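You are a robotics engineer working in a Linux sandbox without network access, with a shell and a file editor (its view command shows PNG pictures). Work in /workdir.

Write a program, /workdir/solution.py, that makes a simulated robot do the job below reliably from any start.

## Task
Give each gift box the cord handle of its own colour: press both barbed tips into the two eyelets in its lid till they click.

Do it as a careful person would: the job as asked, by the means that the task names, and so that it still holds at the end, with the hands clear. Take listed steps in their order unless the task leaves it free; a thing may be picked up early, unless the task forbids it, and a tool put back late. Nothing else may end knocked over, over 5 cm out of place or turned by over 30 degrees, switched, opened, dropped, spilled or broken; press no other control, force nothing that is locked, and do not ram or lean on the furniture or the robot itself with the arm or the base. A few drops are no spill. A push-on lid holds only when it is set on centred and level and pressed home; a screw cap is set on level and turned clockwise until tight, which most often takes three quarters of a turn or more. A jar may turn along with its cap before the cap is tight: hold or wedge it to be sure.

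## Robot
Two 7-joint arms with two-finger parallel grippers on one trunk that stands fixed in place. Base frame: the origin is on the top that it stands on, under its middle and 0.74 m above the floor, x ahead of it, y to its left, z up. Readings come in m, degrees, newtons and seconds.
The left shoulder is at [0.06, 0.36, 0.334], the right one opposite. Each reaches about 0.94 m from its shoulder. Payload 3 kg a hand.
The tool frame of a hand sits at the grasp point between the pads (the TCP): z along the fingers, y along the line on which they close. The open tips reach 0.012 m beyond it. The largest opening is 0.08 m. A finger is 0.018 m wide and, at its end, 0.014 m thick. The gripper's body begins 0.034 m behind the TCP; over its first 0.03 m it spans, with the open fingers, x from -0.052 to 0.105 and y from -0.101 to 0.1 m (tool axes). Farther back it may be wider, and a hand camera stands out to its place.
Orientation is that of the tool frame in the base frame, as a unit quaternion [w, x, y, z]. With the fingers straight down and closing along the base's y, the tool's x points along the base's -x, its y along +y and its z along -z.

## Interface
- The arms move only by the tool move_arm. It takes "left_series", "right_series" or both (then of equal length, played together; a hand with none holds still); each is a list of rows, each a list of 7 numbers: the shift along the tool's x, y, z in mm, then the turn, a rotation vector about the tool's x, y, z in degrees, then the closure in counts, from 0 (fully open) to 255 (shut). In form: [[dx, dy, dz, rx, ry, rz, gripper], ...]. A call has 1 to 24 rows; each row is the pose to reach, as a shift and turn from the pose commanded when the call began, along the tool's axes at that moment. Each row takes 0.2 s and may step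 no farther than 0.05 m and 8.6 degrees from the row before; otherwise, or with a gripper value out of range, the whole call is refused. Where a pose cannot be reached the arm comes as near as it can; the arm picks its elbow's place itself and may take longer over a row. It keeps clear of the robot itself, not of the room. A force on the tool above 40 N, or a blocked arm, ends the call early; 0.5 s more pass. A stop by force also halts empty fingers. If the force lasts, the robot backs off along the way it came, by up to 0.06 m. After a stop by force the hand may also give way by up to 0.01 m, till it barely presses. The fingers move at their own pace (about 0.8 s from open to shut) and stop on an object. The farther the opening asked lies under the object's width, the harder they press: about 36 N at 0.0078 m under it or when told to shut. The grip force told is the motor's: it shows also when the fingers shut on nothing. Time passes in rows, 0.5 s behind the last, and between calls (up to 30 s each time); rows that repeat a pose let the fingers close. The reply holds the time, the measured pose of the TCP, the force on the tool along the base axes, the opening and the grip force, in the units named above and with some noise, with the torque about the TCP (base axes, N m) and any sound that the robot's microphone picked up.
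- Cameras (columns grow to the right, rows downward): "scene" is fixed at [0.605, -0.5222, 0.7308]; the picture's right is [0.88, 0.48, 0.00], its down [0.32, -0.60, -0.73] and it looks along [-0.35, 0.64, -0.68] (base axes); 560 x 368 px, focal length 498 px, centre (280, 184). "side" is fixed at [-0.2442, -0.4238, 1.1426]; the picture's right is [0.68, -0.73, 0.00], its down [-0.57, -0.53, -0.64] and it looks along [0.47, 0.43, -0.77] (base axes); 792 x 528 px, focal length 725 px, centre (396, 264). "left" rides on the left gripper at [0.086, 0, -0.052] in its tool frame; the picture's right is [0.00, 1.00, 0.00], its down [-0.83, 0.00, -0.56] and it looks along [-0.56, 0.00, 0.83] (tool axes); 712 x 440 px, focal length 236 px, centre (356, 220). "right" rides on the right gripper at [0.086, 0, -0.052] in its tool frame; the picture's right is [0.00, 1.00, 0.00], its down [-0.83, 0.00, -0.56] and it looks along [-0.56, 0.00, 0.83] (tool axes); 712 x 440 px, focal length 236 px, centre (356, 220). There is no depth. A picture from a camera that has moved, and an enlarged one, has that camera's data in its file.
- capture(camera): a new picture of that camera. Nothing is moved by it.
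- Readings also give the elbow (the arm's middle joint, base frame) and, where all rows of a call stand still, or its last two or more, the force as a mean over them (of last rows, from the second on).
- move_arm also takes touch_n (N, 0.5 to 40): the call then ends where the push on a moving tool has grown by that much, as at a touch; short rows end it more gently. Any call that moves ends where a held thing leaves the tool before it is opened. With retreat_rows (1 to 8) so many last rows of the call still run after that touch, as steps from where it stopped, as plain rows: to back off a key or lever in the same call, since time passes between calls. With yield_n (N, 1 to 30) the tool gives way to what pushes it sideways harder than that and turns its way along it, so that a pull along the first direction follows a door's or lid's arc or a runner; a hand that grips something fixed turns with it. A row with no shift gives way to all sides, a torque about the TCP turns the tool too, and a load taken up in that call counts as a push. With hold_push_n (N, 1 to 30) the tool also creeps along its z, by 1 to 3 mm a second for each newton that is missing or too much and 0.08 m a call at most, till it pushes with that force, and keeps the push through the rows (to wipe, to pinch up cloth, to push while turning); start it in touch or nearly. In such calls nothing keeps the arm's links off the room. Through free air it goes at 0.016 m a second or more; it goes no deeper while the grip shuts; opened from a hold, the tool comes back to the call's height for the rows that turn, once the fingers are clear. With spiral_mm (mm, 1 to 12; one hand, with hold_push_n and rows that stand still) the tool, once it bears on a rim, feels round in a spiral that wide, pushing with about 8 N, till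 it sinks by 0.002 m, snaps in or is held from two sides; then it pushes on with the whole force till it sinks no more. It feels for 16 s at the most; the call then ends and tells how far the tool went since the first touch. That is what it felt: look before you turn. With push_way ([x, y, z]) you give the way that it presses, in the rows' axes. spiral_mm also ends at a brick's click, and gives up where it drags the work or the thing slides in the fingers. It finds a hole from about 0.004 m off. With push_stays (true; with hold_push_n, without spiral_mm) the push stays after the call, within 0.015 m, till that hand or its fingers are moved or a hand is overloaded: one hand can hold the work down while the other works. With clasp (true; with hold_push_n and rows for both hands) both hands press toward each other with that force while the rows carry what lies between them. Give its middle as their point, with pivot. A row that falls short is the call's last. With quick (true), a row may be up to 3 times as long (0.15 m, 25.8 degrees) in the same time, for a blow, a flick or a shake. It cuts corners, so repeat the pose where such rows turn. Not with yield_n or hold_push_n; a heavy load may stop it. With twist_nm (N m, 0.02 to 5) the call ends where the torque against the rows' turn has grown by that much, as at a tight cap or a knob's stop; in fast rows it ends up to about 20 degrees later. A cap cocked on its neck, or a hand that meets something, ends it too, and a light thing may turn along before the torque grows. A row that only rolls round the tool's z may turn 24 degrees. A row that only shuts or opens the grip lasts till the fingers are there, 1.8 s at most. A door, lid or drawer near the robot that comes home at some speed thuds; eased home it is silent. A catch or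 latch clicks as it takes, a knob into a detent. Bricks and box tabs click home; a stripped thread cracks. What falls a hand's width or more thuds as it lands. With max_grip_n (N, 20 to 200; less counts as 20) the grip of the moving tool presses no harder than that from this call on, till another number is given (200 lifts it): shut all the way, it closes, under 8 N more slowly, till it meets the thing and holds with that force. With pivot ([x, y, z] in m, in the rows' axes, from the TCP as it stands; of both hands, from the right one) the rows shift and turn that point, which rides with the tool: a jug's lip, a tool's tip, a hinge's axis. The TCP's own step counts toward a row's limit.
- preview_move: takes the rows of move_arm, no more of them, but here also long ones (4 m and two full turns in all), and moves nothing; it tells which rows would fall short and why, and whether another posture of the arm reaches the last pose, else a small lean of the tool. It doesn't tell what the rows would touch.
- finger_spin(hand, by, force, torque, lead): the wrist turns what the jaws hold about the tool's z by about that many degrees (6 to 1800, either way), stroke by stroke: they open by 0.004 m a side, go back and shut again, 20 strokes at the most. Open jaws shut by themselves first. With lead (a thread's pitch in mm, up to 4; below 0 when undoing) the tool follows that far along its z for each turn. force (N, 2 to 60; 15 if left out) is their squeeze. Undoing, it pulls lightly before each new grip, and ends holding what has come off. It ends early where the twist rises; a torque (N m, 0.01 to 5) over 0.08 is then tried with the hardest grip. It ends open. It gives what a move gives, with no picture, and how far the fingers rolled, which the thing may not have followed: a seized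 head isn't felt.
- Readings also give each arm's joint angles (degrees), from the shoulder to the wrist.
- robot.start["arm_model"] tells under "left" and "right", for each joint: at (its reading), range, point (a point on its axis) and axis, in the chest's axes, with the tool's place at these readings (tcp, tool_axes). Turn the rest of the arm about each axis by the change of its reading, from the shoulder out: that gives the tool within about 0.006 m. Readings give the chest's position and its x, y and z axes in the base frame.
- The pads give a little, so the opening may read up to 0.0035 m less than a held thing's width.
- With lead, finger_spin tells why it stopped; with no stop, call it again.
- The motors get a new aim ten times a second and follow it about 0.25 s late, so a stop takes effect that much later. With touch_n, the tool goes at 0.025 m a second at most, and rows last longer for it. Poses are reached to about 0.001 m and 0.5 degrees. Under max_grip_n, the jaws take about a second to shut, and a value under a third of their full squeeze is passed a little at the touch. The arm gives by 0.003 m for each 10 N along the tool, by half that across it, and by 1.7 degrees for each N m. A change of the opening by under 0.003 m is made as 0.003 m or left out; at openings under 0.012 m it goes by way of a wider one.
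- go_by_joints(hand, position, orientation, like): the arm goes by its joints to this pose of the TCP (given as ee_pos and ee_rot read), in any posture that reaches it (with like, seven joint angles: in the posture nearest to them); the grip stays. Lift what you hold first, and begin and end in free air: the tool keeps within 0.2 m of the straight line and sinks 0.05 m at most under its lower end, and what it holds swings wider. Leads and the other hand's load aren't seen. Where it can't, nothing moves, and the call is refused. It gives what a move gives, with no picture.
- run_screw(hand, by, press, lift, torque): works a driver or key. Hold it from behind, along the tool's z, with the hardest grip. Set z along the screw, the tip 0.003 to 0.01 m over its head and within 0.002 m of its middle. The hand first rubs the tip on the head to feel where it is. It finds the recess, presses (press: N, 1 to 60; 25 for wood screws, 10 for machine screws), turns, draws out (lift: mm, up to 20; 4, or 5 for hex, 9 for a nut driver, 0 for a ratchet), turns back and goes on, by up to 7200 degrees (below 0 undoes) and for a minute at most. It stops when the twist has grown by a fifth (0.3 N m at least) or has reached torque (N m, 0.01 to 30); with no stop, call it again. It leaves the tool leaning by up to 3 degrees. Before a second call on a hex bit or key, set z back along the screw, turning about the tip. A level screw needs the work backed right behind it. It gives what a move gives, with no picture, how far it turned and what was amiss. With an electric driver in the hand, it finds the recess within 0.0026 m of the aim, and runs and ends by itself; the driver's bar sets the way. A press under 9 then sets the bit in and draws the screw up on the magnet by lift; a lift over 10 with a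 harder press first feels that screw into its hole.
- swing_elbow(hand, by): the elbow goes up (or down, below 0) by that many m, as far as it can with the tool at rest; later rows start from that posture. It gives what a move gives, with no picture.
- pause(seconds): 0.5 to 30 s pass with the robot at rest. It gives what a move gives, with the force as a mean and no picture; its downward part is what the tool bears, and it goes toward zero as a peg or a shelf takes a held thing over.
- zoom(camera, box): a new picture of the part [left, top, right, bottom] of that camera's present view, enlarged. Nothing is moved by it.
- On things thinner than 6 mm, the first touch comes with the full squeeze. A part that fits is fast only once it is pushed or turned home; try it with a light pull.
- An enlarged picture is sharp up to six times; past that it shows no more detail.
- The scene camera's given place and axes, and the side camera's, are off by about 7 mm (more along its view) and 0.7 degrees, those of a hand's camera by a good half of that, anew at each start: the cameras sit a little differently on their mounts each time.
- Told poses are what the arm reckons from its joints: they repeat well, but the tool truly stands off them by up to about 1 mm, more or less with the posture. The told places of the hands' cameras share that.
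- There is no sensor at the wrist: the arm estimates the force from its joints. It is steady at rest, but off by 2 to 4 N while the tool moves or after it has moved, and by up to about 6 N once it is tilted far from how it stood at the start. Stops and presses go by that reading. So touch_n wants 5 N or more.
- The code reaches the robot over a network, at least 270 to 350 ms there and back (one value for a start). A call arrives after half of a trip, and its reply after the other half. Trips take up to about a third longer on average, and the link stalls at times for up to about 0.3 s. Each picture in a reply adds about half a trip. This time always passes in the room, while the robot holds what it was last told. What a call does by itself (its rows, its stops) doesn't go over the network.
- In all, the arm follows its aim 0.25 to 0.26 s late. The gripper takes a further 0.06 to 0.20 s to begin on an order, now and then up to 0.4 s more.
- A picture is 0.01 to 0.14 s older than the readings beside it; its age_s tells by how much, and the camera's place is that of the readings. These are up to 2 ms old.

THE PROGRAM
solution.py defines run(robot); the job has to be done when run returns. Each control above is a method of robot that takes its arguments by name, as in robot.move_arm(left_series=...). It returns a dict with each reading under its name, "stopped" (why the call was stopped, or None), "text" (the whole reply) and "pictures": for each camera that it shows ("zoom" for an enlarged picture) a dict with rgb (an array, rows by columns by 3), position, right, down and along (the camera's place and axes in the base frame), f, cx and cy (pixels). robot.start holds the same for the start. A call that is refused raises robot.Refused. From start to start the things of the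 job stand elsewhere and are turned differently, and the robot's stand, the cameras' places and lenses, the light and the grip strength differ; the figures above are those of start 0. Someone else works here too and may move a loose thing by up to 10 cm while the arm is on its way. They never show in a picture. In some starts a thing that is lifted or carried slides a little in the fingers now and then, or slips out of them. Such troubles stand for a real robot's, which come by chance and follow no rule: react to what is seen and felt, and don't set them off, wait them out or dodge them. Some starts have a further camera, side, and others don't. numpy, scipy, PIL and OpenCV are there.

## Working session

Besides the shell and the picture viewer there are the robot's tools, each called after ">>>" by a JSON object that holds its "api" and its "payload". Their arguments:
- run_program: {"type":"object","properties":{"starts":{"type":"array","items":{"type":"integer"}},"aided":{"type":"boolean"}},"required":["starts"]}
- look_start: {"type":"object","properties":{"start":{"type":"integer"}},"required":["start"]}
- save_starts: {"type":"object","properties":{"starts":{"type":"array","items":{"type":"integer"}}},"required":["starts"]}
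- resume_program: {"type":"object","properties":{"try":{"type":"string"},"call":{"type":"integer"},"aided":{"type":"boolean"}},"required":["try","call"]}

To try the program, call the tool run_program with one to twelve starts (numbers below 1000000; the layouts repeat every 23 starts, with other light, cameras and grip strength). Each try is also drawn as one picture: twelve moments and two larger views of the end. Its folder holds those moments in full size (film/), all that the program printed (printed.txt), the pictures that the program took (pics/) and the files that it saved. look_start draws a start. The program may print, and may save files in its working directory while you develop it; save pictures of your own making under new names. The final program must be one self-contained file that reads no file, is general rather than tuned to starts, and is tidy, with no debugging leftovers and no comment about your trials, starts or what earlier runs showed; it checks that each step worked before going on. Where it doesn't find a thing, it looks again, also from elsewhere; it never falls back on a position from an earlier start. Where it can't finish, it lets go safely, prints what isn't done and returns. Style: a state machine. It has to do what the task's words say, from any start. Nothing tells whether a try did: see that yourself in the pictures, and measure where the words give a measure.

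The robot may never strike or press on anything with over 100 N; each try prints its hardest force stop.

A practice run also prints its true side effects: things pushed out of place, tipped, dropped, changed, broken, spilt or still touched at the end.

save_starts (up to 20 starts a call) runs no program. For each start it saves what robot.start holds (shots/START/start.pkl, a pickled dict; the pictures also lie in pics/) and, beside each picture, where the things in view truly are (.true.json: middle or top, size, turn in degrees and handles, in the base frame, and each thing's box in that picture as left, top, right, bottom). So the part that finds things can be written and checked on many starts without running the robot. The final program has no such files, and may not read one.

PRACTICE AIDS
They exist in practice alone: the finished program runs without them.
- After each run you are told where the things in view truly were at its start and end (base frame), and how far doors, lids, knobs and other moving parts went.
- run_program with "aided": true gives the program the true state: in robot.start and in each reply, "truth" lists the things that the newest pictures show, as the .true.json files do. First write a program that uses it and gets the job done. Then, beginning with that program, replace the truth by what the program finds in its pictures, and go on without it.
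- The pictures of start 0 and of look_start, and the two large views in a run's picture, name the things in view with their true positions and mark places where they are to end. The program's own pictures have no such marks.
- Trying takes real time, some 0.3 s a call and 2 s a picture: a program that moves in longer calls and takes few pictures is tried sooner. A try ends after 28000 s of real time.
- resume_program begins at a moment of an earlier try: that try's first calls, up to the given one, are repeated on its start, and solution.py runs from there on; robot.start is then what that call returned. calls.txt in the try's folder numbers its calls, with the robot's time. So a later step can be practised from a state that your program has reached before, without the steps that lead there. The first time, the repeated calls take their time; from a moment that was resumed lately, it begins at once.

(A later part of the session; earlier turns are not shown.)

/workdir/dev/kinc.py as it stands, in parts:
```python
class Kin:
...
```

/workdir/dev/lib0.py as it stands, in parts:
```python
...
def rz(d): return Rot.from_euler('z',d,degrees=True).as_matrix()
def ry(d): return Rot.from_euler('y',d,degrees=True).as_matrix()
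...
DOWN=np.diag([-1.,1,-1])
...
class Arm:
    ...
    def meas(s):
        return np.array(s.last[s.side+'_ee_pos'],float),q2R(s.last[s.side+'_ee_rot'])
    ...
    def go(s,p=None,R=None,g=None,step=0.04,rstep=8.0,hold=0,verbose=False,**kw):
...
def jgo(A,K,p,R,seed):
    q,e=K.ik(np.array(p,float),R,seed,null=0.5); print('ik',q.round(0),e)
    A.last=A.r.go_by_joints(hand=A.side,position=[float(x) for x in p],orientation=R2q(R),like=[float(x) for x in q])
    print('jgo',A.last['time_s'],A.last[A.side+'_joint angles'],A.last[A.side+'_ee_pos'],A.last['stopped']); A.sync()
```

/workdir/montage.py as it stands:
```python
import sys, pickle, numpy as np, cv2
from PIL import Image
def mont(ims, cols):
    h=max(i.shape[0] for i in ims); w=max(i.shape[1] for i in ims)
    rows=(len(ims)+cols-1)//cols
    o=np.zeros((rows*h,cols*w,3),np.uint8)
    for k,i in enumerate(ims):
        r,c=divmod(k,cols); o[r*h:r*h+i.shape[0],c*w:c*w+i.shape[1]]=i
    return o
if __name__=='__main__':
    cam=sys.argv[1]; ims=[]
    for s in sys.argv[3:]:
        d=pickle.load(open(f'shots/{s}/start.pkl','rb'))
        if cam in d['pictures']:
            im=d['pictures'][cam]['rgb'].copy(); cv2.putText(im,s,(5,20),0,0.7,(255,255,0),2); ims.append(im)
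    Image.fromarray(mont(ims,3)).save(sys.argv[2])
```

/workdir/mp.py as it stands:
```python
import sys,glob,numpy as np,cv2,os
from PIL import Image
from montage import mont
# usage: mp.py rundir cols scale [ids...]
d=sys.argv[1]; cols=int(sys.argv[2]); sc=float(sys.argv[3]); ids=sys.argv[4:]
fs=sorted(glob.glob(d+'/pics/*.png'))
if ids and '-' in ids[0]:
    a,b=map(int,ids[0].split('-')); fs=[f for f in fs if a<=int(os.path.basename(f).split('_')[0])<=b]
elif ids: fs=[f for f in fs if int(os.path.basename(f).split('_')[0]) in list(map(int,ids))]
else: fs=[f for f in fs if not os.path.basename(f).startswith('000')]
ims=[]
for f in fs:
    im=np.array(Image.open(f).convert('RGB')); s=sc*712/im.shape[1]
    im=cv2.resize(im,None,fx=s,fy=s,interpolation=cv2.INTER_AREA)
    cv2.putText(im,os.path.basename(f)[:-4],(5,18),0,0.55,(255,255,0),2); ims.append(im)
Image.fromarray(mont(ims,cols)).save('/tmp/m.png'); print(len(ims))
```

```bash
cd /workdir; cut -c1-700 runs/008_start0/printed.txt; ls runs/008_start0/pics
```

```text
['stopped', 'text', 'time_s', 'left_ee_pos', 'left_ee_rot', 'left_wrist_force', 'left_ft_torque', 'left_gripper_width', 'left_gripper_force', 'left_joint angles', 'left_elbow', 'right_ee_pos', 'right_ee_rot', 'right_wrist_force', 'right_ft_torque', 'right_gripper_width', 'right_gripper_force', 'right_joint angles', 'right_elbow', 'chest position', 'chest axes', '3.38 times; it has an f, cx and cy of its own', 'truth', 'pictures', 'arm_model']
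{'stopped': None, 'text': 'every row is in reach', 'every row is in reach': '', 'truth': [{'name': 'purple cord handle', 'centre': [0.394, 0.254, 0.042], 'corners': [[0.328, 0.197, 0.007], [0.328, 0.197, 0.007], [0.448, 0.281, 0.098], [0.446, 0.284, 0.09]], 'top_z': 0.104}, {'name': 'purple cord tip', 'centre': [0.442, 0.271, 0.081], 'size': [0.013, 0.013, 0.036], 'yaw': 115.0, 'tilt': 1, 'foot_top_z': [0.063, 0.1]}, {'name': 'purple cord tip', 'centre': [0.314, 0.187, 0.007], 'size': [0.013, 0.013, 0.036], 'yaw': -56.0, 'tilt': 90, 'foot_top_z': [-0.001, 0.014]}, {'name': 'pink cord handle', 'centre': [0.237, -0.12, 0.003], 'corners': [[0.201, -0.105, 0.002], [0.213, -0.151, 0.002], [0.296,
{'stopped': None, 'text': "right hand would fall short: row 2, 3 (row 2: the arm would meet the robot's body; short by 0.0 m and 98.0 degrees; another posture of the arm reaches the last pose)", 'right hand would fall short': "row 2, 3 (row 2: the arm would meet the robot's body; short by 0.0 m and 98.0 degrees; another posture of the arm reaches the last pose)", 'truth': [{'name': 'purple cord handle', 'centre': [0.394, 0.254, 0.042], 'corners': [[0.328, 0.197, 0.007], [0.328, 0.197, 0.007], [0.448, 0.281, 0.098], [0.446, 0.284, 0.09]], 'top_z': 0.104}, {'name': 'purple cord tip', 'centre': [0.442, 0.271, 0.081], 'size': [0.013, 0.013, 0.036], 'yaw': 115.0, 'tilt': 1, 'foot_top_z': [0.063, 
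right t 37.5 at [0.435  0.2682 0.0941] err mm [-0.505   0.0685  0.1894] deg [-0.03 -0.08  0.25] F [-2.6, -0.3, 0.3] w 0.0117 35.4 q [98.6, 55.4, -44.7, 104.6, -22.5, -1.0, 77.1] stop None []
above nose-E [0.6 0.7 4.2] []
right t 38.8 at [0.4346 0.2681 0.087 ] err mm [-0.905  -0.0315  2.0894] deg [-0.09 -0.12  0.4 ] F [-1.7, -1.4, 4.7] w 0.0117 36.0 q [98.6, 56.5, -44.8, 104.3, -22.2, -1.5, 77.5] stop None []
probe [0.0011 0.0005 0.    ] nose-E [ 0.2  0.6 -2.9] []
right t 40.1 at [0.4345 0.2681 0.0947] err mm [-1.005  -0.0315 -0.2106] deg [-0.04  0.45  0.19] F [-0.3, 0.1, -1.3] w 0.0117 36.2 q [98.0, 54.8, -44.0, 104.6, -22.5, -0.6, 76.4] stop None []
right t 41.3 at [0.4332 0.2669 0.0949] err mm [-0.1299 -0.2172  0.9894] deg [-0.04  0.45  0.19] F [-1.0, -0.3, -1.0] w 0.0117 36.0 q [98.4, 54.8, -44.3, 105.0, -22.5, -0.7, 76.5] stop None []
above nose-E [-1.5 -0.8  4.9] []
right t 42.7 at [0.4333 0.2674 0.0865] err mm [-0.0299  0.2828  1.5894] deg [0.04 0.19 0.25] F [-0.4, -0.2, 4.4] w 0.0117 36.1 q [98.5, 56.2, -44.5, 104.5, -22.0, -1.4, 77.1] stop None []
probe [-0.0011 -0.0005 -0.    ] nose-E [-1.2 -0.2 -3.4] []
right t 43.9 at [0.4328 0.2673 0.0951] err mm [-0.5299  0.1828  0.1894] deg [-0.04  0.45  0.19] F [-0.1, 0.5, 0.1] w 0.0117 35.7 q [98.5, 54.7, -44.3, 105.0, -22.3, -0.7, 76.4] stop None []
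right t 45.1 at [0.4331 0.2684 0.0938] err mm [-0.8103 -0.3119 -0.1106] deg [-0.04  0.45  0.19] F [-0.7, 0.0, 0.8] w 0.0117 35.4 q [98.3, 55.0, -44.1, 104.6, -22.2, -0.6, 76.3] stop None []
above nose-E [-1.6  0.7  3.8] []
right t 46.5 at [0.434  0.2679 0.0882] err mm [ 0.0897 -0.8119  3.2894] deg [-0.04  0.45  0.19] F [-1.4, 0.4, 0.8] w 0.0117 36.1 q [98.1, 55.8, -44.1, 104.4, -22.0, -1.0, 76.5] stop stopped in row 2 (right hand): the force on the tool changed by as much as was asked; the commanded pose now lies on the row's line, as far along as the tool got []
probe [-0.0005  0.0011  0.    ] nose-E [-0.7  0.2 -1.8] ["stopped in row 2 (right hand): the force on the tool changed by as much as was asked; the commanded pose now lies on the row's line, as far along as the tool got"]
right t 47.7 at [0.4331 0.2684 0.0984] err mm [-0.9  0.5  0.2] deg [ 0.14 -0.03  0.06] F [-1.7, 0.4, 0.8] w 0.0117 36.2 q [99.0, 54.8, -44.8, 105.0, -22.1, -0.5, 76.2] stop None []
right t 48.9 at [0.4361 0.2689 0.0942] err mm [-0.1301  0.4304  0.2894] deg [ 0.14 -0.03  0.06] F [-0.9, 0.2, 0.6] w 0.0117 36.2 q [98.3, 55.4, -44.5, 104.3, -22.0, -0.6, 76.2] stop None []
above nose-E [1.7 1.2 4.3] []
right t 50.4 at [0.4359 0.2688 0.0889] err mm [-0.3301  0.3304  3.9894] deg [ 0.14 -0.03  0.06] F [-1.2, -1.3, 2.3] w 0.0117 35.7 q [98.3, 56.2, -44.4, 104.0, -21.7, -1.0, 76.4] stop stopped in row 2 (right hand): the force on the tool changed by as much as was asked; the commanded pose now lies on the row's line, as far along as the tool got []
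probe [0.0018 0.0008 0.    ] nose-E [ 1.5  1.1 -1. ] ["stopped in row 2 (right hand): the force on the tool changed by as much as was asked; the commanded pose now lies on the row's line, as far along as the tool got"]
right t 51.6 at [0.436  0.269  0.0987] err mm [ 0.1  0.2 -0.2] deg [ 0.14 -0.03  0.06] F [-1.3, -0.1, -1.1] w 0.0117 35.7 q [98.4, 54.8, -44.6, 104.6, -21.9, -0.4, 75.7] stop None []
right t 52.8 at [0.4328 0.2674 0.0941] err mm [0.1951 0.6209 0.1894] deg [ 0.14 -0.03  0.06] F [-0.3, 0.1, 0.2] w 0.0117 36.3 q [99.1, 55.3, -44.9, 105.0, -21.7, -0.9, 76.2] stop None []
above nose-E [-1.6 -0.3  4.2] []
right t 54.2 at [0.433  0.2673 0.0868] err mm [0.3951 0.5209 1.8894] deg [ 0.2  -0.14  0.15] F [0.4, -0.1, 3.5] w 0.0117 36.2 q [99.2, 56.7, -45.1, 104.6, -21.2, -1.6, 76.8] stop None []
probe [-0.0018 -0.0008 -0.    ] nose-E [-1.3 -0.3 -3.1] []
right t 55.4 at [0.4328 0.2671 0.0944] err mm [ 0.1951  0.3209 -0.5106] deg [ 0.14 -0.03  0.06] F [-0.6, -0.4, -0.3] w 0.0117 36.0 q [99.2, 55.3, -45.0, 105.1, -21.5, -0.9, 76.1] stop None []
right t 56.6 at [0.4335 0.2699 0.0943] err mm [-0.0722  0.4631  0.3894] deg [ 0.14 -0.03  0.06] F [-0.8, -0.3, 0.0] w 0.0117 36.1 q [98.8, 55.5, -44.7, 104.4, -21.4, -0.6, 75.9] stop None []
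above nose-E [-0.9  2.2  4.4] []
right t 58.1 at [0.4337 0.2699 0.0886] err mm [0.1278 0.4631 3.6894] deg [ 0.14 -0.03  0.06] F [-1.1, -0.4, 0.4] w 0.0117 35.6 q [98.7, 56.3, -44.6, 104.1, -21.1, -0.9, 76.1] stop stopped in row 2 (right hand): the force on the tool changed by as much as was asked; the commanded pose now lies on the row's line, as far along as the tool got []
probe [-0.0008  0.0018  0.    ] nose-E [-0.7  2.2 -1.3] ["stopped in row 2 (right hand): the force on the tool changed by as much as was asked; the commanded pose now lies on the row's line, as far along as the tool got"]
right t 59.3 at [0.4337 0.27   0.0989] err mm [0.  0.1 0.3] deg [ 0.14 -0.03  0.06] F [-1.9, 1.1, 0.5] w 0.0117 36.0 q [98.8, 54.9, -44.7, 104.7, -21.3, -0.3, 75.5] stop None []
right t 60.5 at [0.4369 0.2697 0.0941] err mm [ 0.1862 -0.0985  0.1894] deg [ 0.14 -0.03  0.06] F [-1.4, 0.8, 0.5] w 0.0117 36.3 q [98.3, 55.6, -44.4, 104.1, -21.2, -0.6, 75.5] stop None []
above nose-E [2.5 2.  4.2] []
right t 62.0 at [0.4372 0.2694 0.0895] err mm [ 0.4862 -0.3985  4.5894] deg [ 0.14 -0.03  0.06] F [-1.1, 0.4, -0.1] w 0.0117 36.3 q [98.2, 56.3, -44.4, 103.8, -20.9, -0.9, 75.6] stop stopped in row 2 (right hand): the force on the tool changed by as much as was asked; the commanded pose now lies on the row's line, as far along as the tool got []
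probe nose-E [ 2.8  1.7 -0.4] ["stopped in row 2 (right hand): the force on the tool changed by as much as was asked; the commanded pose now lies on the row's line, as far along as the tool got"]
spiral nose-E [-1.9  0.6 -9.3] ['the right tool went since the first touch: [-0.0048, -0.0013, -0.0089]']
None 79.4 [-0.2, -4.0, 5.9] ['stopped', 'text', 'time_s', 'left_ee_pos', 'left_ee_rot', 'left_wrist_force', 'left_mean force', 'left_ft_torque', 'left_gripper_width', 'left_gripper_force', 'left_joint angles', 'left_elbow', 'right_ee_pos', 'right_ee_rot', 'right_wrist_force', 'right_mean force', 'right_ft_torque', 'right_gripper_width', 'right_gripper_force', 'right_joint angles', 'right_elbow', "right joints allow a turn about the tool's z of", 'the right tool went since the first touch', 'chest position', 'chest axes', 'truth', 'pictures']
026_zoom.json
026_zoom.png
057_zoom.json
057_zoom.png
```

```bash
cd /workdir; python mp.py runs/008_start0 2 1.0; cat runs/008_start0/calls.txt | tail -8
```

```text
2
38 55.4 s move_arm
39 56.6 s move_arm
40 58.1 s move_arm
41 59.3 s move_arm
42 60.5 s move_arm
43 62.0 s move_arm
44 79.4 s move_arm
45 79.7 s zoom
```

View /tmp/m.png

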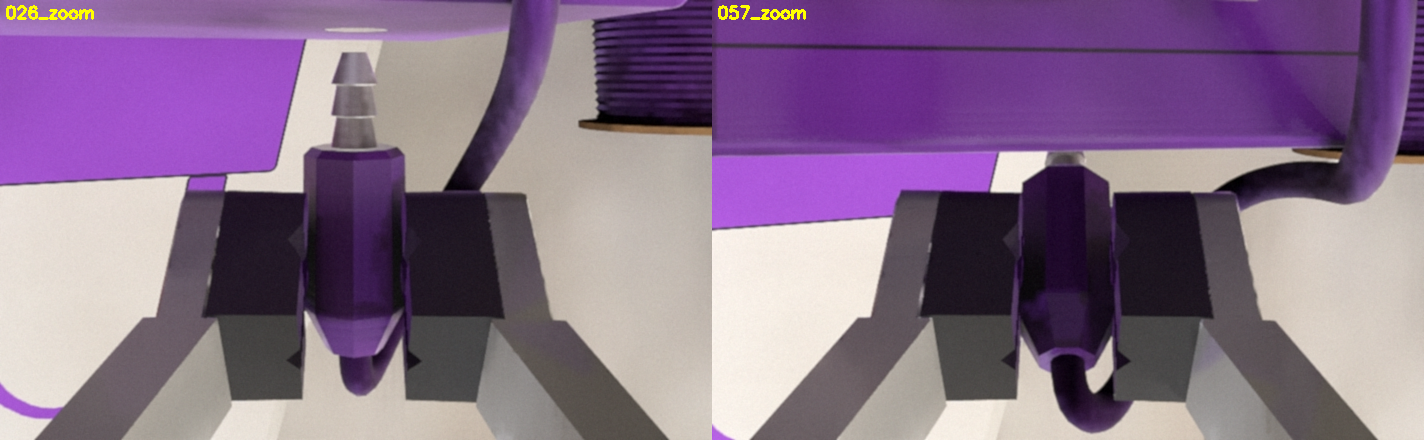

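```bash
cd /workdir; cut -c1-260 runs/007_start0/printed.txt | tail -32; cat dev/e6.py
```

```text
jgo 8.0 [82.3, 8.7, -14.0, 146.3, -92.0, 35.6, -36.6] [0.2817, 0.0486, 0.1266] None
right t 9.4 at [0.2824 0.0489 0.046 ] err mm [ 0.1845  0.2376 -0.5   ] deg [-0.41 -0.1   0.39] F [-0.7, 0.0, 0.9] w 0.0319 0.2 q [81.2, 23.3, -12.2, 140.4, -100.4, 34.6, -22.5] stop None []
right t 11.4 at [0.2819 0.0481 0.0152] err mm [-0.3155 -0.5624 -0.3   ] deg [-0.36 -0.21  0.29] F [-2.1, -0.1, 0.3] w 0.0319 0.1 q [80.7, 28.7, -11.3, 137.8, -103.5, 34.8, -17.6] stop None []
right t 13.4 at [0.2819 0.0481 0.0153] err mm [-0.3155 -0.5624 -0.2   ] deg [-0.36 -0.21  0.29] F [-2.1, -0.1, 0.4] w 0.0117 36.1 q [80.7, 28.6, -11.3, 137.8, -103.5, 34.7, -17.6] stop None []
nose [ 0.015  -0.0008  0.0273] [ 0.7096 -0.008   0.7045]
right t 15.9 at [0.2831 0.0489 0.3063] err mm [ 0.8845  0.2376 -0.2   ] deg [-0.35 -0.31  0.3 ] F [-0.4, -0.6, 0.0] w 0.0117 36.3 q [84.0, -18.2, -12.8, 148.2, -65.9, 47.8, -71.1] stop None []
ik [147.  24. -80. 130. -32.  16.  78.] 2.148031562130144e-06
jgo 21.5 [147.2, 24.9, -80.6, 130.2, -31.6, 15.9, 77.6] [0.2982, 0.2054, 0.2903] None
right t 26.1 at [0.2978 0.2046 0.2397] err mm [-0.358  -0.3162 -0.2259] deg [ 0.01 -0.09  0.35] F [-1.3, -0.9, 2.0] w 0.0117 36.1 q [140.0, 31.3, -73.2, 131.5, -29.4, 9.2, 81.0] stop None []
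right t 27.3 at [0.3157 0.2128 0.2087] err mm [-0.5842 -0.5686 -1.2259] deg [-0.03 -0.08  0.25] F [-1.6, -0.9, -0.2] w 0.0117 36.2 q [131.6, 35.8, -66.5, 129.2, -27.7, 5.2, 81.1] stop None []
right t 29.3 at [0.3701 0.2381 0.1185] err mm [-0.5626 -0.6257 -1.4259] deg [-0.03 -0.08  0.25] F [-1.7, -0.9, 1.2] w 0.0117 36.2 q [113.1, 49.9, -53.0, 118.3, -23.6, -2.5, 81.6] stop None []
right t 31.5 at [0.4329 0.2677 0.1138] err mm [-1.2042 -0.609  -1.1259] deg [-0.05  0.02  0.26] F [-0.7, 1.3, 1.0] w 0.0117 36.0 q [99.1, 52.4, -45.0, 105.9, -23.4, 0.2, 76.2] stop None []
right t 33.8 at [0.4341 0.2677 0.093 ] err mm [-0.0042 -0.609  -0.9259] deg [-0.03 -0.08  0.25] F [-1.4, -0.3, 1.0] w 0.0117 35.7 q [98.7, 55.5, -44.8, 104.7, -22.5, -1.1, 77.2] stop None []
nose at [0.4423 0.2708 0.0631]
right t 35.7 at [0.4338 0.2677 0.0897] err mm [-0.3042 -0.609  -0.2259] deg [-0.03 -0.08  0.25] F [-1.7, 0.4, -0.1] w 0.0117 36.0 q [98.7, 56.0, -44.8, 104.5, -22.3, -1.3, 77.4] stop None []
nose at [0.442  0.2708 0.0598] []
right t 37.1 at [0.4341 0.268  0.0875] err mm [-0.0042 -0.309   0.5741] deg [ 0.04 -0.2   0.34] F [-0.5, 0.5, 3.1] w 0.0117 35.6 q [98.8, 56.5, -44.9, 104.4, -22.2, -1.5, 77.6] stop None []
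nose at [0.4424 0.2711 0.0576] []
right t 38.5 at [0.434  0.268  0.0845] err mm [-0.1042 -0.309   0.5741] deg [-0.01 -0.19  0.24] F [-0.5, -0.3, 3.6] w 0.0117 35.8 q [98.7, 56.9, -44.9, 104.2, -22.1, -1.7, 77.7] stop None []
nose at [0.4423 0.2711 0.0546] []
right t 40.0 at [0.4341 0.268  0.0833] err mm [-0.0042 -0.309   2.3741] deg [-0.1   0.03  0.43] F [-0.7, -1.1, 7.0] w 0.0117 36.4 q [98.5, 56.9, -44.6, 104.1, -22.0, -1.7, 77.7] stop None []
nose at [0.4422 0.2711 0.0534] []
right t 41.4 at [0.4341 0.2677 0.0825] err mm [-0.0042 -0.609   4.5741] deg [-0.13 -0.25  0.53] F [0.6, -1.6, 11.6] w 0.0117 36.1 q [98.8, 57.3, -45.0, 104.2, -21.8, -2.0, 78.0] stop None []
nose at [0.4423 0.2709 0.0526] []
right t 42.8 at [0.434  0.2677 0.0783] err mm [-0.1042 -0.609   3.3741] deg [-0.13 -0.25  0.53] F [0.7, -0.9, 9.3] w 0.0117 36.2 q [98.7, 57.8, -44.9, 103.9, -21.7, -2.2, 78.1] stop None []
nose at [0.4422 0.2709 0.0484] ['heard: snap']
right t 44.2 at [0.4339 0.2678 0.0776] err mm [-0.2042 -0.509   5.6741] deg [-0.05 -0.13  0.5 ] F [-1.9, -3.7, 13.7] w 0.0117 36.5 q [98.6, 57.9, -44.8, 103.9, -21.6, -2.2, 78.0] stop None []
nose at [0.4421 0.271  0.0477] []
right t 46.3 at [0.4334 0.2675 0.0776] err mm [-0.7042 -0.809  -0.3259] deg [-0.1   0.27  0.57] F [-1.1, -0.9, 4.7] w 0.0295 0.1 q [98.1, 57.3, -44.1, 103.9, -21.7, -2.0, 77.6] stop None []
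right t 47.6 at [0.408  0.2557 0.1449] err mm [-0.4699 -0.6555 -1.3102] deg [-0.06  0.4   0.44] F [-1.4, -0.3, 0.5] w 0.0297 0.1 q [104.9, 46.7, -48.4, 112.3, -23.2, 1.2, 75.3] stop None []
right t 49.0 at [0.4083 0.2551 0.2459] err mm [-0.1699 -1.2555 -0.3102] deg [-0.06  0.4   0.44] F [-1.0, 0.6, -0.2] w 0.0297 0.0 q [106.8, 32.7, -49.9, 113.5, -27.5, 10.9, 70.4] stop None []
right t 51.2 at [0.3489 0.1992 0.2199] err mm [-1.1 -0.8 -0.1] deg [-0.46  0.23  0.23] F [-1.0, -0.5, -1.5] w 0.0297 0.0 q [84.5, 22.4, -23.9, 107.7, 11.8, 51.9, 55.3] stop None []
def extra(r): return [l for l in r['text'].split('\n') if not l.startswith(('left','right','chest','time'))]
def run(robot):
    A=Arm(robot,'right'); K=Kin(robot.start,'right')
    B=Arm(robot,'left'); B.go([0.4,0.48,0.5],DOWN)
    az=9; a=rz(az)@[1,0,0]; th=45
    front=np.array([0.2995,0.0514,0.0065])
    c=front-a*0.0175
    R=rz(az)@ry(-th)@DOWN@rz(180)
    A.go([0.35,-0.1,0.3],DOWN)
    jgo(A,K,c+[0,0,0.12],R,[85,29,-24,140,-98,20,-19])
    A.go(c+[0,0,0.04],R,g=cnt(0.032))
    A.go(c+[0,0,0.009],R,step=0.015,touch_n=8)
    A.go(g=255,hold=3)
    p,Rm=A.meas(); nose=Rm.T@(front+a*0.012-p); ax=Rm.T@a; print('nose',nose,ax)
    A.go(c+[0,0,0.3],R)
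    E=np.array([0.4423,0.2713,0.06])
    R2=rz(25)@ry(th-90)@DOWN
    P=E-R2@nose
    u=rz(205)@[1,0,0]
    jgo(A,K,P+u*0.15+[0,0,0.2],R2,[115,50,-40,110,-10,-5,85])
    robot.pause(seconds=2)
    zoom_at(robot,'scene',A.p-[0,0,0.12],0.17)
    A.go(P+u*0.15+[0,0,0.15],R2,step=0.02)
    A.go(P+u*0.13+[0,0,0.12],R2,step=0.02)
    A.go(P+u*0.07+[0,0,0.03],R2,step=0.02)
    zoom_at(robot,'scene',E-[0.05,0,0],0.12)
    robot.capture(camera='right')
    A.go(P+[0,0,0.025],R2)
    zoom_at(robot,'scene',E-[0.05,0,0],0.12)
    robot.zoom(camera='right',box=[256,200,456,370])
    A.go(P+[0,0,0.004],R2,hold=2)
    robot.zoom(camera='right',box=[276,240,436,370])
    p,Rm=A.meas(); print('nose at',p+Rm@nose)
    for d in (0.0,0.003,0.006,0.009,0.012,0.015,0.018):
        A.go(P-[0,0,d],R2,hold=2,touch_n=30)
        p,Rm=A.meas(); print('nose at',p+Rm@nose,extra(A.last))
    robot.zoom(camera='right',box=[276,240,436,370])
    A.go(P-[0,0,0.012],R2,g=cnt(0.03),hold=3)
    A.go(A.p-A.R[:,2]*0.04+[0,0,0.04])
    A.go(A.p+[0,0,0.1])
    A.go([0.35,0.2,0.22],DOWN)
    robot.capture(camera='right')
    zoom_at(robot,'scene',E-[0.05,0,0],0.12)
```

```bash
cd /workdir; cat > dev/e8.py <<'EOF'
def extra(r): return [l[:40] for l in r['text'].split('\n') if not l.startswith(('left','right','chest','time'))]
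def run(robot):
    r=robot.pause(seconds=0.5); robot.start.update(r)
    A=Arm(robot,'right'); B=Arm(robot,'left'); K=Kin(robot.start,'left')
    nose=np.array([0.015,0,0.0273]); E=np.array([0.4423,0.2713,0.06]); R2=rz(25)@ry(-45)@DOWN; P=E-R2@nose
    RB=rz(-65)@ry(-30)@DOWN; cam=E-0.27*(RB@[-0.56,0,0.83])
    jgo(B,K,cam-RB@[0.086,0,-0.052],RB,[30,10,0,140,40,40,40])
    def rep(tag):
        p,Rm=A.meas(); d=rz(25).T@(p+Rm@nose-E)*1000; print('##',tag,'nose-E (f,s,z)',d.round(1),'F',(rz(25).T@A.last['right_wrist_force']).round(1),extra(A.last))
    f=rz(25)@[1,0,0]; s=rz(25)@[0,1,0]
    def look(): robot.zoom(camera='left',box=[296,170,416,244])
    for of,os in OFFS:
        off=(f*of+s*os)/1000
        A.go(P+off+[0,0,0.004],R2,hold=1)
        p,Rm=A.meas(); e=(p+Rm@nose-E)-off; e[2]=0
        A.go(P+off-e+[0,0,0.002],R2,hold=1); rep('above %s %s'%(of,os)); look()
        for d in (0.002,0.004,0.006):
            A.go(P+off-e-[0,0,d],R2,hold=1); rep('  cmd %s'%d)
        look()
        A.go(P+off-e+[0,0,0.004],R2,hold=1)
    look()
OFFS=[(0,0),(-0.8,0),(0.8,0),(-1.6,0),(1.6,0),(0,1.6),(2.6,0)]
EOF
cat dev/lib0.py dev/kinc.py dev/e8.py > solution.py
```

```text
(no output)
```

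>>> {"api": "resume_program", "payload": {"try": "007_start0", "call": 20, "aided": true}}

```text
start 0: the program ran to its end; ended at 97 s after 59 calls; force stops 0; side effects: gb purple cord left is still touched; gb purple cord is still touched; picture: runs/009_start0/film.png
truly, at the start (base frame, m): purple cord handle middle [0.228, 0.011, 0.003]; purple cord tip middle [0.293, 0.051, 0.007], turned -81.0 degrees; purple cord tip middle [0.302, -0.008, 0.007], turned -81.0 degrees; pink cord handle middle [0.237, -0.12, 0.003]; pink cord tip middle [0.296, -0.073, 0.007], turned -75.0 degrees; pink cord tip middle [0.312, -0.131, 0.007], turned -75.0 degrees; green cord handle middle [0.24, 0.312, 0.003]; green cord tip middle [0.316, 0.306, 0.007], turned -118.0 degrees; green cord tip middle [0.288, 0.253, 0.007], turned -118.0 degrees; purple cord spool middle [0.635, 0.53, 0.045], turned -90.0 degrees; purple gift box middle [0.449, 0.236, 0.03], turned -78.0 degrees; handle chart middle [0.613, 0.127, 0.113], turned -92.0 degrees; green gift box middle [0.445, -0.124, 0.03], turned -117.0 degrees; pink gift box middle [0.435, 0.044, 0.03], turned -84.0 degrees; green webbing roll middle [0.625, -0.38, 0.013], turned -90.0 degrees
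truly, at the end (base frame, m): purple cord handle middle [0.394, 0.258, 0.044]; purple cord tip middle [0.445, 0.273, 0.084], turned 113.0 degrees; purple cord tip middle [0.315, 0.186, 0.007], turned 124.0 degrees; pink cord handle middle [0.237, -0.12, 0.003]; pink cord tip middle [0.296, -0.073, 0.007], turned -75.0 degrees; pink cord tip middle [0.312, -0.131, 0.007], turned -75.0 degrees; green cord handle middle [0.24, 0.312, 0.003]; green cord tip middle [0.316, 0.306, 0.007], turned -118.0 degrees; green cord tip middle [0.288, 0.253, 0.007], turned -118.0 degrees; purple gift box middle [0.449, 0.237, 0.03], turned -79.0 degrees; pink gift box middle [0.435, 0.044, 0.03], turned -84.0 degrees; handle chart middle [0.613, 0.127, 0.113], turned -92.0 degrees; purple cord spool middle [0.635, 0.53, 0.045], turned -90.0 degrees; green gift box middle [0.445, -0.124, 0.03], turned -117.0 degrees
0117 36.0 q [98.3, 55.3, -44.1, 104.4, -21.4, -0.5, 75.8] stop None []
## above 0 1.6 nose-E (f,s,z) [-0.2  1.7  2.6] F [0.5 1.2 0.7] []
right t 84.1 at [0.4335 0.2691 0.0887] err mm [-0.7068  0.0632  0.7894] deg [0.11 0.46 0.25] F [0.0, 0.3, -0.3] w 0.0117 36.1 q [98.2, 55.8, -44.1, 104.2, -21.3, -0.8, 76.0] stop None []
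##   cmd 0.002 nose-E (f,s,z) [-0.4  1.7 -1.3] F [ 0.1  0.3 -0.3] []
right t 85.3 at [0.4341 0.2682 0.0881] err mm [-0.1068 -0.8368  2.1894] deg [0.25 0.47 0.31] F [-1.0, -1.6, 3.4] w 0.0117 36.5 q [98.3, 56.0, -44.2, 104.3, -21.2, -0.8, 76.1] stop None []
##   cmd 0.004 nose-E (f,s,z) [-0.3  0.6 -1.9] F [-1.6 -1.   3.4] []
right t 86.5 at [0.4341 0.2683 0.0869] err mm [-0.1068 -0.7368  2.9894] deg [0.28 0.37 0.3 ] F [-1.5, -2.3, 4.3] w 0.0117 36.1 q [98.4, 56.2, -44.2, 104.2, -21.1, -0.8, 76.2] stop None []
##   cmd 0.006 nose-E (f,s,z) [-0.2  0.7 -3.1] F [-2.3 -1.5  4.3] []
right t 88.2 at [0.4334 0.2692 0.095 ] err mm [-0.8068  0.1632  1.0894] deg [0.11 0.46 0.25] F [-0.9, -1.4, -1.0] w 0.0117 36.1 q [98.4, 55.0, -44.1, 104.6, -21.4, -0.4, 75.6] stop None []
right t 89.4 at [0.4364 0.269  0.0951] err mm [-0.3739  0.2769  1.1894] deg [0.11 0.46 0.25] F [-1.1, 0.0, -0.6] w 0.0117 36.3 q [97.9, 55.0, -43.9, 104.3, -21.4, -0.4, 75.3] stop None []
right t 90.6 at [0.4371 0.2688 0.0922] err mm [-0.272   0.2657  0.2894] deg [0.11 0.46 0.25] F [-2.1, 0.7, -1.2] w 0.0117 36.3 q [97.7, 55.4, -43.9, 104.1, -21.3, -0.6, 75.4] stop None []
## above 2.6 0 nose-E (f,s,z) [ 2.7 -0.1  2.2] F [-1.6  1.5 -1.2] []
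right t 92.3 at [0.437  0.269  0.0892] err mm [-0.372   0.4657  1.2894] deg [0.17 0.35 0.34] F [-1.7, -0.8, 1.2] w 0.0117 35.7 q [97.7, 55.8, -43.9, 103.9, -21.1, -0.7, 75.5] stop None []
##   cmd 0.002 nose-E (f,s,z) [ 2.7  0.2 -0.8] F [-1.9 -0.   1.2] []
right t 93.5 at [0.4369 0.2689 0.0892] err mm [-0.472   0.3657  3.2894] deg [0.02 0.29 0.26] F [-2.0, -1.2, 4.4] w 0.0117 36.1 q [97.9, 55.9, -44.0, 104.0, -21.1, -0.9, 75.7] stop None []
##   cmd 0.004 nose-E (f,s,z) [ 2.6  0.2 -0.8] F [-2.3 -0.2  4.4] []
right t 94.7 at [0.4369 0.2689 0.0891] err mm [-0.472   0.3657  5.1894] deg [0.08 0.18 0.35] F [-2.7, -2.4, 8.2] w 0.0117 36.1 q [98.0, 56.0, -44.1, 104.0, -21.0, -0.9, 75.7] stop None []
##   cmd 0.006 nose-E (f,s,z) [ 2.7  0.2 -0.8] F [-3.5 -1.   8.2] []
right t 96.4 at [0.4368 0.2689 0.0949] err mm [-0.572   0.3657  0.9894] deg [0.11 0.46 0.25] F [-0.9, 0.0, -0.8] w 0.0117 35.9 q [97.8, 55.0, -43.9, 104.3, -21.2, -0.5, 75.1] stop None []
```

```bash
cd /workdir; grep '##' runs/009_start0/printed.txt; python mp.py runs/009_start0 4 0.5
```

```text
## above 0 0 nose-E (f,s,z) [-0.3  0.5  1.9] F [-1.  -0.2  0. ] []
##   cmd 0.002 nose-E (f,s,z) [-0.   0.1 -1. ] F [0.  2.6 3.1] []
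##   cmd 0.004 nose-E (f,s,z) [-0.2  0.4 -2.7] F [-0.2  1.7  3.1] []
##   cmd 0.006 nose-E (f,s,z) [ 0.1  0.2 -3.8] F [-0.5  1.6  4.9] []
## above -0.8 0 nose-E (f,s,z) [-1.1  0.6  2.7] F [-0.3  0.6  0.3] []
##   cmd 0.002 nose-E (f,s,z) [-1.1  0.5 -1.2] F [-0.7  0.1  1.2] []
##   cmd 0.004 nose-E (f,s,z) [-0.9  0.4 -2.7] F [-1.   1.1  2.6] []
##   cmd 0.006 nose-E (f,s,z) [-1.   0.7 -3.8] F [-1.5  0.3  4.9] []
## above 0.8 0 nose-E (f,s,z) [ 0.9 -0.3  2.3] F [-1.1 -0.8  1.1] []
##   cmd 0.002 nose-E (f,s,z) [ 0.8 -0.5 -1.3] F [-2.   0.6  1.8] []
##   cmd 0.004 nose-E (f,s,z) [ 0.7 -0.2 -1.4] F [-2.8  0.4  5. ] []
##   cmd 0.006 nose-E (f,s,z) [ 0.5  0.1 -3.4] F [-2.9  0.4  5.8] []
## above -1.6 0 nose-E (f,s,z) [-1.7  0.4  2.4] F [-1.1 -0.3  0.9] []
##   cmd 0.002 nose-E (f,s,z) [-1.5  0.5 -1.2] F [-0.1  0.   0.5] []
##   cmd 0.004 nose-E (f,s,z) [-0.8  0.3 -2.4] F [ 1.1 -0.6  3. ] []
##   cmd 0.006 nose-E (f,s,z) [-0.8  0.3 -3.4] F [ 2.  -0.9  4.8] []
## above 1.6 0 nose-E (f,s,z) [2.1 0.1 2.3] F [-0.5  1.1  0.9] []
##   cmd 0.002 nose-E (f,s,z) [ 2.1  0.2 -0.8] F [-0.6  0.7  1.4] []
##   cmd 0.004 nose-E (f,s,z) [ 2.   0.5 -0.8] F [-1.4  0.5  4.6] []
##   cmd 0.006 nose-E (f,s,z) [ 2.1  0.5 -0.8] F [-2.5 -0.3  8.4] []
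## above 0 1.6 nose-E (f,s,z) [-0.2  1.7  2.6] F [0.5 1.2 0.7] []
##   cmd 0.002 nose-E (f,s,z) [-0.4  1.7 -1.3] F [ 0.1  0.3 -0.3] []
##   cmd 0.004 nose-E (f,s,z) [-0.3  0.6 -1.9] F [-1.6 -1.   3.4] []
##   cmd 0.006 nose-E (f,s,z) [-0.2  0.7 -3.1] F [-2.3 -1.5  4.3] []
## above 2.6 0 nose-E (f,s,z) [ 2.7 -0.1  2.2] F [-1.6  1.5 -1.2] []
##   cmd 0.002 nose-E (f,s,z) [ 2.7  0.2 -0.8] F [-1.9 -0.   1.2] []
##   cmd 0.004 nose-E (f,s,z) [ 2.6  0.2 -0.8] F [-2.3 -0.2  4.4] []
##   cmd 0.006 nose-E (f,s,z) [ 2.7  0.2 -0.8] F [-3.5 -1.   8.2] []
16
```

View /tmp/m.png

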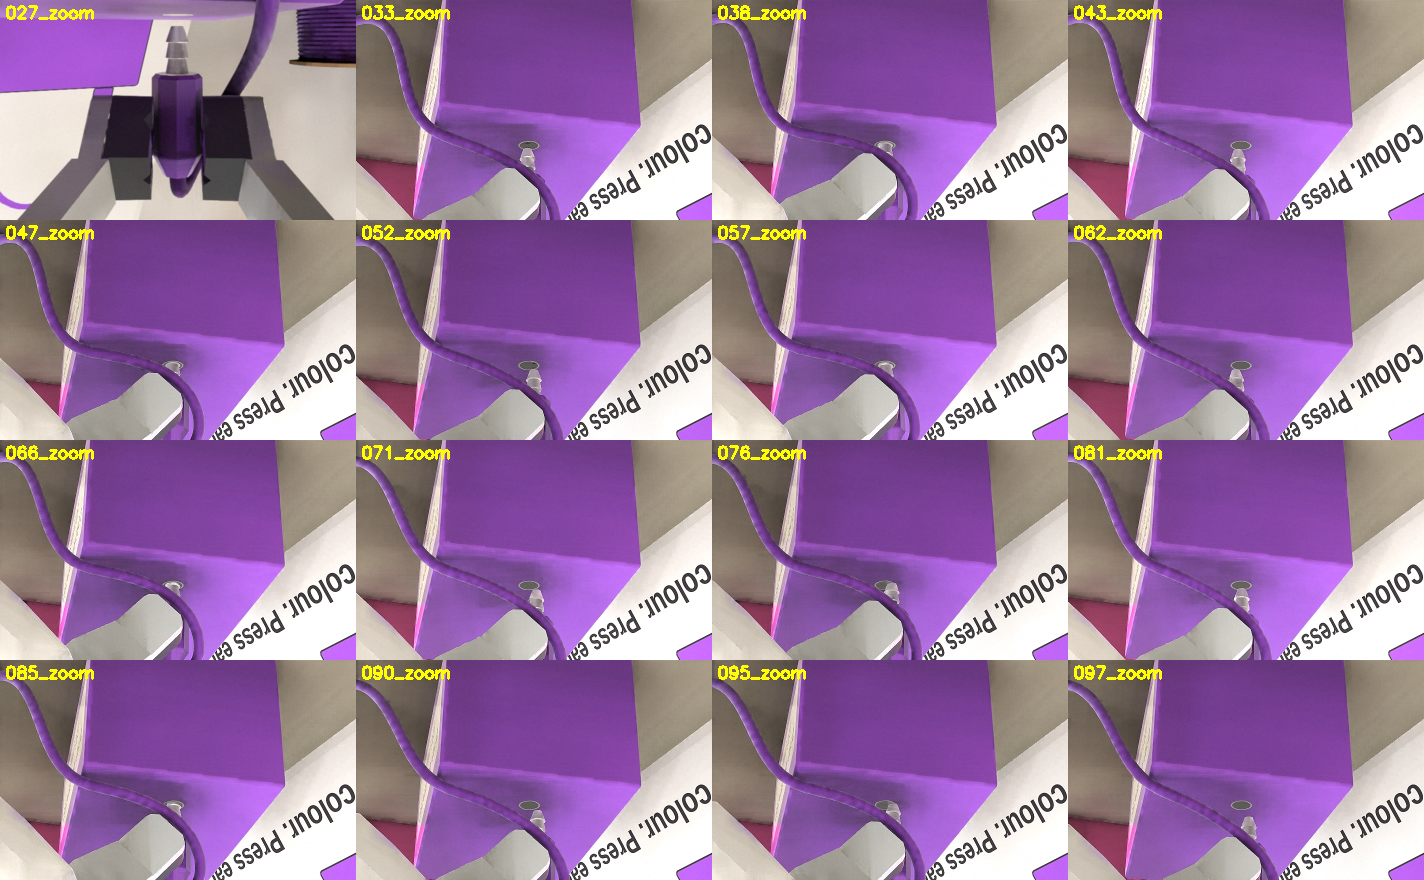

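```bash
cd /workdir; cat montage.py; ls shots/0 shots/0/pics; python -c "
import pickle,numpy as np,cv2
from PIL import Image
from montage import mont
ims=[]
for s in range(12):
    st=pickle.load(open(f'shots/{s}/start.pkl','rb'))
    p=st['pictures']; im=(p.get('side') or p['scene'])['rgb']
    im=cv2.resize(im,(528,352)); cv2.putText(im,str(s),(5,20),0,0.7,(255,255,0),2); ims.append(im)
Image.fromarray(mont(ims,3)).save('/tmp/m.png')
st=pickle.load(open('shots/0/start.pkl','rb')); print(st['arm_model']['right']); print({k:v for k,v in st['pictures']['right'].items() if k!='rgb'})
"
```

```text
import sys, pickle, numpy as np, cv2
from PIL import Image
def mont(ims, cols):
    h=max(i.shape[0] for i in ims); w=max(i.shape[1] for i in ims)
    rows=(len(ims)+cols-1)//cols
    o=np.zeros((rows*h,cols*w,3),np.uint8)
    for k,i in enumerate(ims):
        r,c=divmod(k,cols); o[r*h:r*h+i.shape[0],c*w:c*w+i.shape[1]]=i
    return o
if __name__=='__main__':
    cam=sys.argv[1]; ims=[]
    for s in sys.argv[3:]:
        d=pickle.load(open(f'shots/{s}/start.pkl','rb'))
        if cam in d['pictures']:
            im=d['pictures'][cam]['rgb'].copy(); cv2.putText(im,s,(5,20),0,0.7,(255,255,0),2); ims.append(im)
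    Image.fromarray(mont(ims,3)).save(sys.argv[2])
shots/0:
pics
start.pkl

shots/0/pics:
000_left.json
000_left.png
000_left.true.json
000_right.json
000_right.png
000_right.true.json
000_scene.json
000_scene.png
000_scene.true.json
000_side.json
000_side.png
000_side.true.json
{'at': [19.04, 18.4, 3.06, 89.86, -1.01, 71.76, 22.3], 'range': [[-164.0, 164.0], [-99.0, 99.0], [-164.0, 164.0], [6.0, 174.0], [-164.0, 164.0], [-33.0, 179.0], [-209.0, 119.0]], 'point': [[0.06, -0.36, 0.0], [0.06, -0.36, 0.0], [0.1543, -0.3275, 0.2999], [0.2267, -0.2978, 0.2739], [0.5887, -0.1512, 0.2321], [0.5887, -0.1512, 0.2321], [0.6701, -0.1178, 0.1251]], 'axis': [[0.0, 0.0, 1.0], [-0.3263, 0.9453, 0.0], [0.2983, 0.103, 0.9489], [-0.3737, 0.9274, 0.0169], [0.879, 0.3599, -0.3129], [-0.3789, 0.9254, 0.0002], [0.0001, 0.0002, -1.0]], 'slides': [False, False, False, False, False, False, False], 'tcp': [0.6701, -0.1178, 0.0251], 'tool_axes': [[-1.0, 0.0007, -0.0001], [0.0007, 1.0, 0.0002], [0.0001, 0.0002, -1.0]]}
{'position': array([ 0.584 , -0.1178,  0.4119]), 'right': array([ 1.e-03,  1.e+00, -2.e-04]), 'down': array([ 8.269e-01, -7.000e-04,  5.624e-01]), 'along': array([ 5.624e-01, -7.000e-04, -8.269e-01]), 'f': 235.5, 'cx': 356.0, 'cy': 220.0, 'age_s': 0.102}
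```

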